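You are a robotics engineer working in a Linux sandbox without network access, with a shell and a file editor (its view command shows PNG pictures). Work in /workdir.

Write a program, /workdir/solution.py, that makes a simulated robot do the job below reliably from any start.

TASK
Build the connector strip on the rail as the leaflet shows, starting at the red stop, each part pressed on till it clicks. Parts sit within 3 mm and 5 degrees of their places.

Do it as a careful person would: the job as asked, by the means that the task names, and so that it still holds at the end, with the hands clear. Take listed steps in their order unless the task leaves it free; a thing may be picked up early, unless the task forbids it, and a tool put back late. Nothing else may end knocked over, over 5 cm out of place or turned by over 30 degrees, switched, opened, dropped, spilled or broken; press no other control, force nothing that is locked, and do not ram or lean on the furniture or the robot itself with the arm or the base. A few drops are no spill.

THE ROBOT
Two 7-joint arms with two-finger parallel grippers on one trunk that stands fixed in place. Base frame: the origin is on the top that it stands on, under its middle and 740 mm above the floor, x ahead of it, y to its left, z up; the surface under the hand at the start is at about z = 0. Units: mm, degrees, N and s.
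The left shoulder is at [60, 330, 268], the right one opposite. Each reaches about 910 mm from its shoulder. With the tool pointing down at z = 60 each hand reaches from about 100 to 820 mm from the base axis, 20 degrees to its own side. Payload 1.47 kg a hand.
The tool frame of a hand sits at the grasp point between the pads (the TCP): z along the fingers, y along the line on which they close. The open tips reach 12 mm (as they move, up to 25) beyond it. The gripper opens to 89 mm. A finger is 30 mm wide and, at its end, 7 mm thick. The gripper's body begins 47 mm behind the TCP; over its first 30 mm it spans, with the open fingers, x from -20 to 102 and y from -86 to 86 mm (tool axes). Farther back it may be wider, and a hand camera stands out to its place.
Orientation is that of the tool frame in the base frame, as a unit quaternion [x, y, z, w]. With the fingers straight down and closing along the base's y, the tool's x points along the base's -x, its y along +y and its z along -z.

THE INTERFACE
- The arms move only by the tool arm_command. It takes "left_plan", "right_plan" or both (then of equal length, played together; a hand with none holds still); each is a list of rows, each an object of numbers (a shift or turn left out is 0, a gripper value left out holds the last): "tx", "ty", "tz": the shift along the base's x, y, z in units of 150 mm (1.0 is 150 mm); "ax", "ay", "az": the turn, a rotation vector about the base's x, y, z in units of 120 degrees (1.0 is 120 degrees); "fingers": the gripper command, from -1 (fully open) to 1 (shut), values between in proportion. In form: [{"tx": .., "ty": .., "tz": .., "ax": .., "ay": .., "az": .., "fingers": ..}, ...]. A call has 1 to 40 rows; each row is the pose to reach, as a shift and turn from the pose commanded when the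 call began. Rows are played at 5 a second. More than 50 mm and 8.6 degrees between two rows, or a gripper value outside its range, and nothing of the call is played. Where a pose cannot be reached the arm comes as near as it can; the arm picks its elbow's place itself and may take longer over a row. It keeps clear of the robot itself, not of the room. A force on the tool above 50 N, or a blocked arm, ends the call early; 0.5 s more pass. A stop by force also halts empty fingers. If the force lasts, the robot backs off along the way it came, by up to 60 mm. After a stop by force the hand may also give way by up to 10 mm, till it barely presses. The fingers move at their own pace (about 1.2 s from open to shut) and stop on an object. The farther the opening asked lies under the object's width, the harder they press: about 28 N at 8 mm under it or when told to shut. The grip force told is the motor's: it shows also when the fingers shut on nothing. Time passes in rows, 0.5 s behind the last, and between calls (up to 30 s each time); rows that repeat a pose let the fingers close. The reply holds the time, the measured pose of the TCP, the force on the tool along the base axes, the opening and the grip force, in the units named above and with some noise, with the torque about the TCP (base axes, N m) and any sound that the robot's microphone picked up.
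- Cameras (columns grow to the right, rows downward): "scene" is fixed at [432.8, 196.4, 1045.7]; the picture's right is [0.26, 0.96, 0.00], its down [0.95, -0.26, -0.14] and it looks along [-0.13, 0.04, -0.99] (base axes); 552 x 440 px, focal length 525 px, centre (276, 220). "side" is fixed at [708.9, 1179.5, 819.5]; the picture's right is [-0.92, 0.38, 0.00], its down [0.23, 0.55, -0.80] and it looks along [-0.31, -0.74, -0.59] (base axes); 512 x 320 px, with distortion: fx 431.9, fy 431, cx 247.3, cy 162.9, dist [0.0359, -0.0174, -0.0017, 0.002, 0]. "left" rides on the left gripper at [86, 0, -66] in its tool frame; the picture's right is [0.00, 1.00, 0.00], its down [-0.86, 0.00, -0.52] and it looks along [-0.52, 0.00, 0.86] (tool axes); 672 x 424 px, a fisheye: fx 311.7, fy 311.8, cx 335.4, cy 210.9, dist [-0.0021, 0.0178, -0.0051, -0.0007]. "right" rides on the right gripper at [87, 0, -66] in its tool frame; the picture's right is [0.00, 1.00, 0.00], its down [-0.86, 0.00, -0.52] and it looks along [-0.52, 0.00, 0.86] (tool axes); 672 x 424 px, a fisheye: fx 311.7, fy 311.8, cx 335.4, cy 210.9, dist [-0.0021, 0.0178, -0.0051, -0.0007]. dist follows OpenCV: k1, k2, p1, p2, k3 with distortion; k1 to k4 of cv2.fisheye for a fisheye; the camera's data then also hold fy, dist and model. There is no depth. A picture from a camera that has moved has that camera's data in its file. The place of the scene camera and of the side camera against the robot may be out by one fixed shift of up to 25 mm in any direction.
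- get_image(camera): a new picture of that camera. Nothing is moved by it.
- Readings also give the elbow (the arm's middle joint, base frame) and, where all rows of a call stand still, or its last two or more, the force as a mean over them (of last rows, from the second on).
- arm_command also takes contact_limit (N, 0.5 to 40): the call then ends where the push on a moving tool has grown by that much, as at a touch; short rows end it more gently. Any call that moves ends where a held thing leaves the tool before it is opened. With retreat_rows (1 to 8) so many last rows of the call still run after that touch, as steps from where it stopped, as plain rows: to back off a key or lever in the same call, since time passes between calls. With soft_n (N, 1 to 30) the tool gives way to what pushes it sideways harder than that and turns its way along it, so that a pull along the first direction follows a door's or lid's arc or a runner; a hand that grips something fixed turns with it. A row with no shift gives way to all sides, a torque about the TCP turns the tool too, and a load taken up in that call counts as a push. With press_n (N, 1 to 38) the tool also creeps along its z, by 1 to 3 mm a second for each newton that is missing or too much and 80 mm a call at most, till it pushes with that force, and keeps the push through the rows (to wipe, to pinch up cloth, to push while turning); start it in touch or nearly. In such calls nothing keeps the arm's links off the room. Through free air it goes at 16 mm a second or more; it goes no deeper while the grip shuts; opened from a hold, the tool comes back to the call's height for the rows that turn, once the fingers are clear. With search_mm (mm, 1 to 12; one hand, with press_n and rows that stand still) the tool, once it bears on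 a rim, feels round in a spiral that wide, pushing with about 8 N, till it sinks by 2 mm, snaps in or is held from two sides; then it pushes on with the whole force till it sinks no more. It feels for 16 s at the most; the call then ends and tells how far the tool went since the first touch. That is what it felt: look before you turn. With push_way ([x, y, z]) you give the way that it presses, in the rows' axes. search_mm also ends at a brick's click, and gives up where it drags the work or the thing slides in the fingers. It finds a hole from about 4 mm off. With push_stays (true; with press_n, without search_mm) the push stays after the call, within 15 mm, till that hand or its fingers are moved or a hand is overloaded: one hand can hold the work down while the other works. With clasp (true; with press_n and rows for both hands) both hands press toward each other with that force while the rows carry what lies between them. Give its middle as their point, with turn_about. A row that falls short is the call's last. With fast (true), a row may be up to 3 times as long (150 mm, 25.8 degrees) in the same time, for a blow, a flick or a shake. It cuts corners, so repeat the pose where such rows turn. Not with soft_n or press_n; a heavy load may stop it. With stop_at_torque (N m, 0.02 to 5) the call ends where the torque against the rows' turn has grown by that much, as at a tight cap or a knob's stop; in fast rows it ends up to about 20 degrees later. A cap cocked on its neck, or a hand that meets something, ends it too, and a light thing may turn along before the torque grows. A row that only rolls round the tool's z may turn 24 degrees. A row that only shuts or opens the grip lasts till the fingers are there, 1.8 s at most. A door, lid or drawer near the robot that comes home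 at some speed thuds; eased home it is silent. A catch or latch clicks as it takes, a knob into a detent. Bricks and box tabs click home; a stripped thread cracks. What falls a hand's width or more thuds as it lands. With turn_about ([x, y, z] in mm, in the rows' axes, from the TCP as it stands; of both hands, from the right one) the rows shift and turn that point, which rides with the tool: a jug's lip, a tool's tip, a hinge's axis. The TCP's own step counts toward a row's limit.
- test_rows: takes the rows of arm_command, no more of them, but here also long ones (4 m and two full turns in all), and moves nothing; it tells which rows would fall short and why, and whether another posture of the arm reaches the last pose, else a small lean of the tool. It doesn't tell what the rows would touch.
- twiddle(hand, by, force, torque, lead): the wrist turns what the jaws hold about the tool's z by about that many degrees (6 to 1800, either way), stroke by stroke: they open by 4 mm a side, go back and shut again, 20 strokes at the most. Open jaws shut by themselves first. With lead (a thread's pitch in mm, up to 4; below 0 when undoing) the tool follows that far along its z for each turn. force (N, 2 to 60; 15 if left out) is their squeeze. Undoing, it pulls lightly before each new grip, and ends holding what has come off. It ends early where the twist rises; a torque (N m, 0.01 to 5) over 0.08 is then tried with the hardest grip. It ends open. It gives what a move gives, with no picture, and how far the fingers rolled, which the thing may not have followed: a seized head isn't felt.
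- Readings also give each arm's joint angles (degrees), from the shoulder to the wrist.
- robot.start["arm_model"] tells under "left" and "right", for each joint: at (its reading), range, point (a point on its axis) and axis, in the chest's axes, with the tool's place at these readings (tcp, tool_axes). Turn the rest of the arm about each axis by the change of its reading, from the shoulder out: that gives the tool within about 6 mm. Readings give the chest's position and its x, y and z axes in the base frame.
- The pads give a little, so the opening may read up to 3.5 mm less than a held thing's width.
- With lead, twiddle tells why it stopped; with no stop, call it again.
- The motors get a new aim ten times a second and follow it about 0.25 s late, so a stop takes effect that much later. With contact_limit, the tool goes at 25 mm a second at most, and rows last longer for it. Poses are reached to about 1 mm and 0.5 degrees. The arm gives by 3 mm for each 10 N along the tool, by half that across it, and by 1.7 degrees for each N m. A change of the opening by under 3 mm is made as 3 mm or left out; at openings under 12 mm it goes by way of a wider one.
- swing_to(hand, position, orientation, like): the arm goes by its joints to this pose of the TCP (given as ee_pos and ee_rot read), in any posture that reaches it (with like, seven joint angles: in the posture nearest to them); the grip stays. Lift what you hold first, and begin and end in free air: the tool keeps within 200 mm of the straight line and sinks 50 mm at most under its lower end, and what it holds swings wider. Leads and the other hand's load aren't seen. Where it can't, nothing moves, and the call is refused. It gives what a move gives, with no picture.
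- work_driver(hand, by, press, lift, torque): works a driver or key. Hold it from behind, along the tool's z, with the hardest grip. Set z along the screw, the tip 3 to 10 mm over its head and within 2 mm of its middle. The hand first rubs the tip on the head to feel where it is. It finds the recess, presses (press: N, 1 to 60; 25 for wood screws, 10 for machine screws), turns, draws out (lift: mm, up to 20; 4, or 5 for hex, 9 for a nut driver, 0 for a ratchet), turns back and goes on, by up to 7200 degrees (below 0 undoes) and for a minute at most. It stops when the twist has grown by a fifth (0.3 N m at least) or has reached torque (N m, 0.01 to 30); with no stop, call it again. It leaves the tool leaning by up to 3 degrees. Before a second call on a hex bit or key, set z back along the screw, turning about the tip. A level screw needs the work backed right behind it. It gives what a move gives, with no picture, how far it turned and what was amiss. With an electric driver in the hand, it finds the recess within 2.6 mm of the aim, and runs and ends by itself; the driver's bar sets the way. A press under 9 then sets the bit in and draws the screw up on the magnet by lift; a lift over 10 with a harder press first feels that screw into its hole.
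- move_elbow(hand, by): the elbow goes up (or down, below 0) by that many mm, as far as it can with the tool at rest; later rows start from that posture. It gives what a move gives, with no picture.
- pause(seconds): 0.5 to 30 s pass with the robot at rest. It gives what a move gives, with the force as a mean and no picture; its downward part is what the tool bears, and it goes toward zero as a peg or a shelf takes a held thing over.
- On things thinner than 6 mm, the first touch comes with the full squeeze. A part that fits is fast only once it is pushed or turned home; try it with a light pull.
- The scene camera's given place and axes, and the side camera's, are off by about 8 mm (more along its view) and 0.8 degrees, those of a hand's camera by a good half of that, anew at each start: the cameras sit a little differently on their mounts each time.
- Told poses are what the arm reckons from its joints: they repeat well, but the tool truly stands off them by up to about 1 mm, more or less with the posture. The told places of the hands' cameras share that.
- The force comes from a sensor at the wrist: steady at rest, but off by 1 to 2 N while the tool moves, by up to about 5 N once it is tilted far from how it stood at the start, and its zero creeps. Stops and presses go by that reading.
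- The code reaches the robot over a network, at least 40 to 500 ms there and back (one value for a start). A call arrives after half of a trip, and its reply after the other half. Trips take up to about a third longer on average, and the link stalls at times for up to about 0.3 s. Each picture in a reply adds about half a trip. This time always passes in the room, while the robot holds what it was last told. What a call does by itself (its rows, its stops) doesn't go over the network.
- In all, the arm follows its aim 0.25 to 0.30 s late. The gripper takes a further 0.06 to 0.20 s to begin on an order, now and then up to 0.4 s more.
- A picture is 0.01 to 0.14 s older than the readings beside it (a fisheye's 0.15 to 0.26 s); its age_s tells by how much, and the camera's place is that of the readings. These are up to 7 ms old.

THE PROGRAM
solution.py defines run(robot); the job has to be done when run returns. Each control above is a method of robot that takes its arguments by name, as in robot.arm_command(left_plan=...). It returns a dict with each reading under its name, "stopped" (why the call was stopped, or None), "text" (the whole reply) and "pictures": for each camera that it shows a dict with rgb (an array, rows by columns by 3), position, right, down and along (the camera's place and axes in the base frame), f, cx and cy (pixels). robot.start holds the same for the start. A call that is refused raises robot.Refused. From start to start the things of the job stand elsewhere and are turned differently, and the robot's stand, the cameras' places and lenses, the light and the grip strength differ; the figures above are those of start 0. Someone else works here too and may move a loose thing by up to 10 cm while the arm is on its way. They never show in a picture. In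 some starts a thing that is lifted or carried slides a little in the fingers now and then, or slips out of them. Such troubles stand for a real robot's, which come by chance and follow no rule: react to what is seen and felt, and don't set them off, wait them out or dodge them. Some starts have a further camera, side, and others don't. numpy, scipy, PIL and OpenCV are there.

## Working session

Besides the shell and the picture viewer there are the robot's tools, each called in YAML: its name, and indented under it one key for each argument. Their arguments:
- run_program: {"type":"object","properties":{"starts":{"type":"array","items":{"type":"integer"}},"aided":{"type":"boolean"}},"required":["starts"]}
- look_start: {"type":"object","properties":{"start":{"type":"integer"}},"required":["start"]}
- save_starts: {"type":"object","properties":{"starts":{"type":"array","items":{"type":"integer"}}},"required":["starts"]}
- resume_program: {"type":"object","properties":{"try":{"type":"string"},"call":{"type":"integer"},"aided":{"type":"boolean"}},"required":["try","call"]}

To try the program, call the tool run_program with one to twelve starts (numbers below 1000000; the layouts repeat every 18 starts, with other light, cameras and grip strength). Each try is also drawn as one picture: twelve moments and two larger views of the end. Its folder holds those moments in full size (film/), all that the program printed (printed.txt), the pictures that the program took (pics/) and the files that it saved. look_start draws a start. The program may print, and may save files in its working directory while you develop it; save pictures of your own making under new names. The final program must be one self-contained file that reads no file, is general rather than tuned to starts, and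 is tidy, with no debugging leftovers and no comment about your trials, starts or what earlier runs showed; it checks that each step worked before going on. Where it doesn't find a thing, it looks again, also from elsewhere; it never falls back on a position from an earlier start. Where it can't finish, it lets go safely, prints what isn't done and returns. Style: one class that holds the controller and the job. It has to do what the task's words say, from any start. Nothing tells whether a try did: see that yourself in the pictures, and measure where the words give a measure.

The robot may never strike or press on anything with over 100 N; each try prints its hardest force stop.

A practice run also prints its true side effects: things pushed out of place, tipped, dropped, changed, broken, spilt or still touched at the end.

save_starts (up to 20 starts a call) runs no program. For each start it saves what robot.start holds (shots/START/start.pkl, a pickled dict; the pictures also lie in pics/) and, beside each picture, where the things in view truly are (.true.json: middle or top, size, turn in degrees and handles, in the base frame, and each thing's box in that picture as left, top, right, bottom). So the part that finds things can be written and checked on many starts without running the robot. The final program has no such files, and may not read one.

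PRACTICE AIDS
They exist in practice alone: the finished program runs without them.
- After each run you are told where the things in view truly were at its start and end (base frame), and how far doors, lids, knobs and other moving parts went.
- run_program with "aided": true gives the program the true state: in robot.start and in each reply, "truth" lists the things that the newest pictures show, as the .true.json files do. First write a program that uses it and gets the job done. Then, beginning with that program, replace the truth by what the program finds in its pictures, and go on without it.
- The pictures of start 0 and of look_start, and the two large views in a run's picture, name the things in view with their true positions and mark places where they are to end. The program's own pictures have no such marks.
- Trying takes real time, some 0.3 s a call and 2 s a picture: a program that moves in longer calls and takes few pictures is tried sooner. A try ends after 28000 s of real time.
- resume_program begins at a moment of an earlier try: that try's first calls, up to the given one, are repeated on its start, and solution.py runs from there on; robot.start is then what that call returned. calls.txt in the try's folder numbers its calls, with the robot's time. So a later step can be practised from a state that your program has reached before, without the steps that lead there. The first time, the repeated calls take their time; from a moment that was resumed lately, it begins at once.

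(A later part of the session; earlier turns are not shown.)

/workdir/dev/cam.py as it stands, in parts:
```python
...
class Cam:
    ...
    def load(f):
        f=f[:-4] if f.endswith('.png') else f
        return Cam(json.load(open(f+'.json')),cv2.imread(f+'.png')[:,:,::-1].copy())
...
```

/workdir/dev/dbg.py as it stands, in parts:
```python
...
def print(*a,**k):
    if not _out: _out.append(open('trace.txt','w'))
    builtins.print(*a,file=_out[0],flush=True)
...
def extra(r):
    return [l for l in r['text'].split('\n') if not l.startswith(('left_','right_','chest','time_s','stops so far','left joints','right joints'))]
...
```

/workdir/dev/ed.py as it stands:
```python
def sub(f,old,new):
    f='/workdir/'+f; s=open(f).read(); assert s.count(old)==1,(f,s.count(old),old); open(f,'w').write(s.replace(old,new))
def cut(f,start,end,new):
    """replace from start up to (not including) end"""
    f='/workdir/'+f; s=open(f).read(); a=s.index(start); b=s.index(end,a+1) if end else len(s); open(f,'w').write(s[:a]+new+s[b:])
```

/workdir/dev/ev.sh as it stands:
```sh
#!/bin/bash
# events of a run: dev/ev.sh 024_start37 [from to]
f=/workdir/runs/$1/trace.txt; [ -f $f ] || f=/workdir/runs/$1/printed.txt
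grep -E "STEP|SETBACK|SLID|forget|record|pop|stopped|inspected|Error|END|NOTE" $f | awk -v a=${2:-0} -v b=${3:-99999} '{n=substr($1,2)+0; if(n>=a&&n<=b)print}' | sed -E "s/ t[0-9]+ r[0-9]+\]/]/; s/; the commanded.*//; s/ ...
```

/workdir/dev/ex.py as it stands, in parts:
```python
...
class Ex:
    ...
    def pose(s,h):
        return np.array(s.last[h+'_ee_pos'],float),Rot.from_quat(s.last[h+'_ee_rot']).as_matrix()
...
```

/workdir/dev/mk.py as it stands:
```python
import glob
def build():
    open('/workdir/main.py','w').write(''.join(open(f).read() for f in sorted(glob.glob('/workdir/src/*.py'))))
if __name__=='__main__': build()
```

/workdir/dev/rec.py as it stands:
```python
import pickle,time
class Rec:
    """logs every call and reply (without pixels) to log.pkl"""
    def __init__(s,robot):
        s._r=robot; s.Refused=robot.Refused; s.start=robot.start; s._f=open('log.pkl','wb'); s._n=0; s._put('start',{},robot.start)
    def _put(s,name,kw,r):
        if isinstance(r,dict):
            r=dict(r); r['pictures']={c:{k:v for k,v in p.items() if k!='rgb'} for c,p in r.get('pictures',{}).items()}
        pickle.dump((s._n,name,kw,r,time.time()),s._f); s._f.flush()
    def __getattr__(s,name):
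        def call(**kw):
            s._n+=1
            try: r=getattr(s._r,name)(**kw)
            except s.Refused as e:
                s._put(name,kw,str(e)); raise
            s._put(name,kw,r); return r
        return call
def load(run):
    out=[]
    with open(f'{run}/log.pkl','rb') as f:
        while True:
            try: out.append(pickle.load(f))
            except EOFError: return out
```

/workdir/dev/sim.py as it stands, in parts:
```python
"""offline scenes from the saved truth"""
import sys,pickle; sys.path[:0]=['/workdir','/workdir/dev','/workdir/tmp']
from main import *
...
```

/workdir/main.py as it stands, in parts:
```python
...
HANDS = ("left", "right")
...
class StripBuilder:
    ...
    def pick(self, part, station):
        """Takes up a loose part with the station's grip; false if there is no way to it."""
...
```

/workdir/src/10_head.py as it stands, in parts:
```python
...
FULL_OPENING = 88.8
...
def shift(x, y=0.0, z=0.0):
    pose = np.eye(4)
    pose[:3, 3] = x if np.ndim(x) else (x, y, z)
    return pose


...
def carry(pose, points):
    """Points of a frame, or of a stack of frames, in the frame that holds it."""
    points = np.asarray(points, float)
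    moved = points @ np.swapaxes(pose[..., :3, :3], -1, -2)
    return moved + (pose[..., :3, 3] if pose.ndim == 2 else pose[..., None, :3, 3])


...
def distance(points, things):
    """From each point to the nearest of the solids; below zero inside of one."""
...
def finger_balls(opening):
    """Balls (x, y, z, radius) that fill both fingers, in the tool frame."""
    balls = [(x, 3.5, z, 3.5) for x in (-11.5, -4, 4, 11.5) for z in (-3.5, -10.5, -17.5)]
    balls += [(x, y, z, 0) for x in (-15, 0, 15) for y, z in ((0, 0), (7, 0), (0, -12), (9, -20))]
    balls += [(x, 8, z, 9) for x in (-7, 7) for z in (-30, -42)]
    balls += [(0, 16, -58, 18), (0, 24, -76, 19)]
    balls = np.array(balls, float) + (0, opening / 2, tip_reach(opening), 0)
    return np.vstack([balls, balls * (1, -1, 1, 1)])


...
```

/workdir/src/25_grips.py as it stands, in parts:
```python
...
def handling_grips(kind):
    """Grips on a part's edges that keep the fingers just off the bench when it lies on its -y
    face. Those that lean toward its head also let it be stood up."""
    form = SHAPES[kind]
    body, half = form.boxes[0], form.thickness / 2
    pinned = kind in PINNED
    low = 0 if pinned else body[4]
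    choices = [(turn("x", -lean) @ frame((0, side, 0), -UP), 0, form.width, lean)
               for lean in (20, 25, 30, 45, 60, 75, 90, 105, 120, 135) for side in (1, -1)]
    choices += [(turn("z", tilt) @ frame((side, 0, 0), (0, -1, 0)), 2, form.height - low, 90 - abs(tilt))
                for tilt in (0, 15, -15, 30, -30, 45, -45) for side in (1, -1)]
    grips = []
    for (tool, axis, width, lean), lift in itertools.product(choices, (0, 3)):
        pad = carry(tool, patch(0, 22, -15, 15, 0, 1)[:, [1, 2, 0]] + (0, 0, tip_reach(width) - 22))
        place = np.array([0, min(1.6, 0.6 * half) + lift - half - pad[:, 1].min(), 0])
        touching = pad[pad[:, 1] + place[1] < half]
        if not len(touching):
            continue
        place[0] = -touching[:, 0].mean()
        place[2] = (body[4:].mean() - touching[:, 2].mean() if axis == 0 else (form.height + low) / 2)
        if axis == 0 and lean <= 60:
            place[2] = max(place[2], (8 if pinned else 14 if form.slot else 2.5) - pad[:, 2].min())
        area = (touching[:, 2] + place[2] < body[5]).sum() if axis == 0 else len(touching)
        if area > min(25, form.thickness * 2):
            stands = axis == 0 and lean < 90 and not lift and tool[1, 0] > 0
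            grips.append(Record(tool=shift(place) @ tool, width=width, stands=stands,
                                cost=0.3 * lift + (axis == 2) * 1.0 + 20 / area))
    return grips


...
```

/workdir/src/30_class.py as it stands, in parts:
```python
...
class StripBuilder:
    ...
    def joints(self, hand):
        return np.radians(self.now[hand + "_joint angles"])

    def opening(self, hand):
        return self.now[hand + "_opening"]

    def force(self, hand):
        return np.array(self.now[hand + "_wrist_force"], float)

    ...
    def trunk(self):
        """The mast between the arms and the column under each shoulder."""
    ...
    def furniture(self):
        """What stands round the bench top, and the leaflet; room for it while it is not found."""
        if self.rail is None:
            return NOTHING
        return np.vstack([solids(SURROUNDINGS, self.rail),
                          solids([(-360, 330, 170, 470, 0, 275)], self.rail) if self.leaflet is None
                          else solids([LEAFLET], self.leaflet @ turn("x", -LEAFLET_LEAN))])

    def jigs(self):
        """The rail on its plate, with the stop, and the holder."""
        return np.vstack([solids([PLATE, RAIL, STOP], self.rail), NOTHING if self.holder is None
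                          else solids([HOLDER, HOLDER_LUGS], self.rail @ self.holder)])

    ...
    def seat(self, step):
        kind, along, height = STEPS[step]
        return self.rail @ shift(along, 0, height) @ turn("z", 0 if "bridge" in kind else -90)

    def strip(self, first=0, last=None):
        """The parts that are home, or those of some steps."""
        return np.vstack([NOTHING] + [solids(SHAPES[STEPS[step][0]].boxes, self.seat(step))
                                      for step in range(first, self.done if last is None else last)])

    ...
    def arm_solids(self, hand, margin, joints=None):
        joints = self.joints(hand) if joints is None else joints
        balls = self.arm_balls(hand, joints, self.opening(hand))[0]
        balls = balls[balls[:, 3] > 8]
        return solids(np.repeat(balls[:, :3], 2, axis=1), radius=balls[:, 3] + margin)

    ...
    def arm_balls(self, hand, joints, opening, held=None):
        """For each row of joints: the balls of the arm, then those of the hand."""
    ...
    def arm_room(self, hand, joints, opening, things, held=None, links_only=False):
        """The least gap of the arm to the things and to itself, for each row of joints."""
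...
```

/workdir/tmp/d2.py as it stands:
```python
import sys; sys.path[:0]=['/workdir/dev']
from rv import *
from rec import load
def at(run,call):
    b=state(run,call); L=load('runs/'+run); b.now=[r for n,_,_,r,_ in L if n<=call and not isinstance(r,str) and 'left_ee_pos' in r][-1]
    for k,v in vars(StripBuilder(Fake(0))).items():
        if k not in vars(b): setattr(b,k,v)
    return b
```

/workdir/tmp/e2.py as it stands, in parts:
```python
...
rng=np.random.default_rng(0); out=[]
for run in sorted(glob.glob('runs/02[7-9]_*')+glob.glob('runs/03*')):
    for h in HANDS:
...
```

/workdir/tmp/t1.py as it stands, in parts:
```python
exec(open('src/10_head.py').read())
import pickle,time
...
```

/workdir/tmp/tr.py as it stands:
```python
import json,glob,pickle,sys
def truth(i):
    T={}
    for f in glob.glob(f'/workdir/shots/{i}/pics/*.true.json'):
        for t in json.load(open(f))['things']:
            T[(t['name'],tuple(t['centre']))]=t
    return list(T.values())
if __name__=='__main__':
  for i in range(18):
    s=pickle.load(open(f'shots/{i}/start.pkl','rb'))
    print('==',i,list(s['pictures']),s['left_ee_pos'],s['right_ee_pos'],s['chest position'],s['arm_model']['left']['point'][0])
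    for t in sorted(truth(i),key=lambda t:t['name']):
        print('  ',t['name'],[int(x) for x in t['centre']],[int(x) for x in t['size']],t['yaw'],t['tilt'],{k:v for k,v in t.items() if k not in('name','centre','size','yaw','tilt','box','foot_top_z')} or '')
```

run_program:
  starts: [205,206,207,208,209,210]
  aided: true

```text
start 205: the program ran to its end; ended at 1932 s after 1157 calls; force stops 0; side effects: none; picture: runs/032_start205/film.png
truly, at the start (base frame, mm): end clamp middle [539.0, 345.0, 6.0], turned -36.0 degrees; phase terminal middle [395.0, 104.0, 8.0], turned 26.0 degrees; phase terminal middle [478.0, 295.0, 8.0], turned 154.0 degrees; phase terminal middle [298.0, 389.0, 8.0], turned 75.0 degrees; partition plate middle [267.0, 65.0, 34.0], turned -135.0 degrees; neutral terminal middle [114.0, 55.0, 8.0], turned 149.0 degrees; neutral terminal middle [464.0, 154.0, 8.0], turned 55.0 degrees; earth terminal middle [431.0, 370.0, 8.0], turned 158.0 degrees; earth terminal middle [52.0, 123.0, 8.0], turned -162.0 degrees; end clamp middle [400.0, 228.0, 6.0], turned 37.0 degrees; plug-in bridge middle [253.0, 316.0, 4.0], turned -8.0 degrees; plug-in bridge middle [191.0, -144.0, 4.0], turned 115.0 degrees; marker tag middle [287.0, 108.0, 7.0], turned 45.0 degrees; leaflet middle [553.0, -14.0, 133.0], turned -142.0 degrees
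truly, at the end (base frame, mm): end clamp middle [236.0, 173.0, 41.0], turned 45.0 degrees; phase terminal middle [304.0, 240.0, 45.0], turned 45.0 degrees; phase terminal middle [293.0, 229.0, 45.0], turned -135.0 degrees; phase terminal middle [314.0, 251.0, 45.0], turned -135.0 degrees; partition plate middle [286.0, 222.0, 49.0], turned -135.0 degrees; neutral terminal middle [268.0, 204.0, 45.0], turned 45.0 degrees; neutral terminal middle [279.0, 215.0, 45.0], turned -135.0 degrees; earth terminal middle [246.0, 182.0, 45.0], turned 45.0 degrees; earth terminal middle [257.0, 193.0, 45.0], turned 45.0 degrees; end clamp middle [324.0, 261.0, 41.0], turned -135.0 degrees; plug-in bridge middle [304.0, 240.0, 72.0], turned 45.0 degrees; plug-in bridge middle [273.0, 210.0, 72.0], turned -135.0 degrees; marker tag middle [236.0, 173.0, 67.0], turned -135.0 degrees; leaflet middle [553.0, -14.0, 133.0], turned -142.0 degrees
the strip is built: every part has clicked home
END 13 setbacks 5 MB 309

start 206: the program ran to its end; ended at 2063 s after 1298 calls; force stops 0; side effects: none; picture: runs/032_start206/film.png
truly, at the start (base frame, mm): end clamp middle [349.0, 163.0, 6.0], turned 42.0 degrees; phase terminal middle [371.0, 278.0, 8.0], turned -23.0 degrees; phase terminal middle [292.0, 369.0, 8.0], turned -148.0 degrees; phase terminal middle [270.0, 255.0, 8.0], turned 176.0 degrees; partition plate middle [293.0, 85.0, 34.0], turned -90.0 degrees; neutral terminal middle [109.0, -26.0, 8.0], turned 94.0 degrees; neutral terminal middle [280.0, 587.0, 8.0], turned 27.0 degrees; earth terminal middle [69.0, 168.0, 26.0], turned 3.0 degrees; earth terminal middle [386.0, -67.0, 8.0], turned -73.0 degrees; end clamp middle [138.0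, -113.0, 6.0], turned 111.0 degrees; plug-in bridge middle [398.0, 39.0, 4.0], turned 162.0 degrees; plug-in bridge middle [238.0, -124.0, 4.0], turned -11.0 degrees; marker tag middle [213.0, 10.0, 6.0], turned -103.0 degrees; leaflet middle [539.0, 303.0, 133.0], turned -86.0 degrees
truly, at the end (base frame, mm): end clamp middle [195.0, 264.0, 41.0], turned 90.0 degrees; phase terminal middle [195.0, 219.0, 45.0], turned 90.0 degrees; phase terminal middle [195.0, 234.0, 45.0], turned 90.0 degrees; phase terminal middle [195.0, 250.0, 45.0], turned 90.0 degrees; partition plate middle [195.0, 209.0, 49.0], turned -90.0 degrees; neutral terminal middle [195.0, 199.0, 45.0], turned -90.0 degrees; neutral terminal middle [195.0, 184.0, 45.0], turned 90.0 degrees; earth terminal middle [195.0, 168.0, 45.0], turned 90.0 degrees; earth terminal middle [195.0, 153.0, 45.0], turned 90.0 degrees; end clamp middle [195.0, 139.0, 41.0], turned 90.0 degrees; plug-in bridge middle [195.0, 234.0, 72.0], turned -90.0 degrees; plug-in bridge middle [195.0, 191.0, 72.0], turned -89.0 degrees; marker tag middle [195.0, 139.0, 67.0], turned -89.0 degrees
the strip is built: every part has clicked home
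END 13 setbacks 3 MB 312

start 207: the program ran to its end; ended at 1707 s after 1065 calls; force stops 0; side effects: none; picture: runs/032_start207/film.png
truly, at the start (base frame, mm): end clamp middle [460.0, 447.0, 6.0], turned 132.0 degrees; phase terminal middle [465.0, 205.0, 8.0], turned 19.0 degrees; phase terminal middle [539.0, 367.0, 8.0], turned -43.0 degrees; phase terminal middle [585.0, 245.0, 8.0], turned -26.0 degrees; partition plate middle [267.0, 65.0, 34.0], turned -135.0 degrees; neutral terminal middle [113.0, 185.0, 8.0], turned -80.0 degrees; neutral terminal middle [372.0, 387.0, 8.0], turned 82.0 degrees; earth terminal middle [366.0, 102.0, 8.0], turned -5.0 degrees; earth terminal middle [123.0, 76.0, 8.0], turned 43.0 degrees; end clamp middle [5.0, 170.0, 6.0], turned 170.0 degrees; plug-in bridge middle [76.0, -57.0, 4.0], turned -82.0 degrees; plug-in bridge middle [207.0, 319.0, 4.0], turned -179.0 degrees; marker tag middle [282.0, -73.0, 6.0], turned 126.0 degrees; leaflet middle [538.0, -37.0, 133.0], turned -137.0 degrees
truly, at the end (base frame, mm): end clamp middle [324.0, 261.0, 41.0], turned -135.0 degrees; phase terminal middle [314.0, 251.0, 45.0], turned 45.0 degrees; phase terminal middle [304.0, 240.0, 45.0], turned 45.0 degrees; phase terminal middle [293.0, 229.0, 45.0], turned 45.0 degrees; partition plate middle [286.0, 222.0, 49.0], turned -135.0 degrees; neutral terminal middle [279.0, 215.0, 45.0], turned 45.0 degrees; neutral terminal middle [268.0, 204.0, 45.0], turned 45.0 degrees; earth terminal middle [257.0, 193.0, 45.0], turned -135.0 degrees; earth terminal middle [246.0, 182.0, 45.0], turned 45.0 degrees; end clamp middle [236.0, 173.0, 41.0], turned 45.0 degrees; plug-in bridge middle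 [304.0, 240.0, 72.0], turned -135.0 degrees; plug-in bridge middle [273.0, 210.0, 72.0], turned -135.0 degrees; marker tag middle [236.0, 173.0, 67.0], turned -135.0 degrees; leaflet middle [538.0, -37.0, 133.0], turned -137.0 degrees
the strip is built: every part has clicked home
END 13 setbacks 1 MB 304

start 208: the program ran to its end; ended at 1827 s after 1189 calls; force stops 0; side effects: none; picture: runs/032_start208/film.png
truly, at the start (base frame, mm): end clamp middle [335.0, 52.0, 6.0], turned 0.0 degrees; phase terminal middle [486.0, 325.0, 8.0], turned -67.0 degrees; phase terminal middle [217.0, 286.0, 8.0], turned -146.0 degrees; phase terminal middle [285.0, 351.0, 8.0], turned -96.0 degrees; partition plate middle [197.0, -6.0, 34.0], turned -135.0 degrees; neutral terminal middle [413.0, 99.0, 8.0], turned 121.0 degrees; neutral terminal middle [255.0, 30.0, 8.0], turned 17.0 degrees; earth terminal middle [421.0, 245.0, 8.0], turned 95.0 degrees; earth terminal middle [-70.0, 83.0, 8.0], turned -68.0 degrees; end clamp middle [8.0, 145.0, 6.0], turned 97.0 degrees; plug-in bridge middle [118.0, 159.0, 4.0], turned 156.0 degrees; plug-in bridge middle [341.0, 170.0, 4.0], turned 48.0 degrees; marker tag middle [136.0, 49.0, 9.0], turned -132.0 degrees; leaflet middle [496.0, -77.0, 133.0], turned -125.0 degrees
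truly, at the end (base frame, mm): end clamp middle [254.0, 190.0, 41.0], turned 45.0 degrees; phase terminal middle [222.0, 158.0, 45.0], turned 45.0 degrees; phase terminal middle [233.0, 169.0, 45.0], turned 45.0 degrees; phase terminal middle [244.0, 180.0, 45.0], turned 45.0 degrees; partition plate middle [215.0, 151.0, 49.0], turned -135.0 degrees; neutral terminal middle [197.0, 133.0, 45.0], turned 45.0 degrees; neutral terminal middle [208.0, 144.0, 45.0], turned 45.0 degrees; earth terminal middle [175.0, 112.0, 45.0], turned -135.0 degrees; earth terminal middle [186.0, 123.0, 45.0], turned 45.0 degrees; end clamp middle [165.0, 102.0, 41.0], turned 45.0 degrees; plug-in bridge middle [233.0, 169.0, 72.0], turned -135.0 degrees; plug-in bridge middle [203.0, 139.0, 72.0], turned -135.0 degrees; marker tag middle [165.0, 102.0, 67.0], turned 45.0 degrees; leaflet middle [496.0, -77.0, 133.0], turned -125.0 degrees
the strip is built: every part has clicked home
END 13 setbacks 4 MB 302

start 209: the program ran to its end; ended at 1687 s after 1180 calls; force stops 0; side effects: none; picture: runs/032_start209/film.png
truly, at the start (base frame, mm): end clamp middle [336.0, 95.0, 6.0], turned 12.0 degrees; phase terminal middle [174.0, 87.0, 8.0], turned -77.0 degrees; phase terminal middle [288.0, 22.0, 8.0], turned 104.0 degrees; phase terminal middle [348.0, 182.0, 8.0], turned -115.0 degrees; partition plate middle [293.0, -215.0, 34.0], turned -90.0 degrees; neutral terminal middle [293.0, -57.0, 8.0], turned 0.0 degrees; neutral terminal middle [385.0, -117.0, 8.0], turned -80.0 degrees; earth terminal middle [120.0, -10.0, 8.0], turned 93.0 degrees; earth terminal middle [2.0, -233.0, 8.0], turned 0.0 degrees; end clamp middle [66.0, -129.0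, 6.0], turned 23.0 degrees; plug-in bridge middle [277.0, -136.0, 4.0], turned 101.0 degrees; plug-in bridge middle [113.0, -448.0, 4.0], turned 128.0 degrees; marker tag middle [228.0, -437.0, 6.0], turned 168.0 degrees; leaflet middle [554.0, -1.0, 133.0], turned -83.0 degrees
truly, at the end (base frame, mm): end clamp middle [195.0, -161.0, 41.0], turned -90.0 degrees; phase terminal middle [195.0, -66.0, 45.0], turned -90.0 degrees; phase terminal middle [195.0, -50.0, 45.0], turned 90.0 degrees; phase terminal middle [195.0, -81.0, 45.0], turned 89.0 degrees; partition plate middle [195.0, -91.0, 49.0], turned -90.0 degrees; neutral terminal middle [195.0, -101.0, 45.0], turned -90.0 degrees; neutral terminal middle [195.0, -116.0, 45.0], turned -90.0 degrees; earth terminal middle [195.0, -132.0, 45.0], turned -89.0 degrees; earth terminal middle [195.0, -147.0, 45.0], turned -90.0 degrees; end clamp middle [195.0, -36.0, 41.0], turned 90.0 degrees; plug-in bridge middle [195.0, -66.0, 72.0], turned -90.0 degrees; plug-in bridge middle [195.0, -109.0, 72.0], turned -90.0 degrees; marker tag middle [195.0, -161.0, 67.0], turned -90.0 degrees; leaflet middle [554.0, -1.0, 133.0], turned -83.0 degrees
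the strip is built: every part has clicked home
END 13 setbacks 2 MB 309

start 210: the program ran to its end; ended at 2269 s after 1258 calls; force stops 0; side effects: none; picture: runs/032_start210/film.png
truly, at the start (base frame, mm): end clamp middle [237.0, 374.0, 6.0], turned -136.0 degrees; phase terminal middle [136.0, 442.0, 8.0], turned -77.0 degrees; phase terminal middle [71.0, 222.0, 8.0], turned 75.0 degrees; phase terminal middle [277.0, 519.0, 8.0], turned -119.0 degrees; partition plate middle [293.0, 85.0, 34.0], turned -90.0 degrees; neutral terminal middle [296.0, 294.0, 8.0], turned -79.0 degrees; neutral terminal middle [384.0, 310.0, 8.0], turned 86.0 degrees; earth terminal middle [32.0, 131.0, 8.0], turned 140.0 degrees; earth terminal middle [288.0, -194.0, 8.0], turned 94.0 degrees; end clamp middle [143.0, -82.0, 6.0], turned 88.0 degrees; plug-in bridge middle [398.0, 86.0, 4.0], turned -90.0 degrees; plug-in bridge middle [160.0, 39.0, 4.0], turned -167.0 degrees; marker tag middle [375.0, -45.0, 6.0], turned -65.0 degrees; leaflet middle [563.0, 148.0, 133.0], turned -79.0 degrees
truly, at the end (base frame, mm): end clamp middle [195.0, 264.0, 41.0], turned -90.0 degrees; phase terminal middle [195.0, 250.0, 45.0], turned -90.0 degrees; phase terminal middle [195.0, 234.0, 45.0], turned -90.0 degrees; phase terminal middle [195.0, 219.0, 45.0], turned -90.0 degrees; partition plate middle [195.0, 209.0, 49.0], turned -90.0 degrees; neutral terminal middle [195.0, 199.0, 45.0], turned -90.0 degrees; neutral terminal middle [195.0, 184.0, 45.0], turned 90.0 degrees; earth terminal middle [195.0, 168.0, 45.0], turned -90.0 degrees; earth terminal middle [195.0, 153.0, 45.0], turned -90.0 degrees; end clamp middle [195.0,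 139.0, 41.0], turned -90.0 degrees; plug-in bridge middle [195.0, 234.0, 72.0], turned -90.0 degrees; plug-in bridge middle [195.0, 191.0, 72.0], turned -90.0 degrees; marker tag middle [195.0, 139.0, 67.0], turned 90.0 degrees
the strip is built: every part has clicked home
END 13 setbacks 0 MB 303
```

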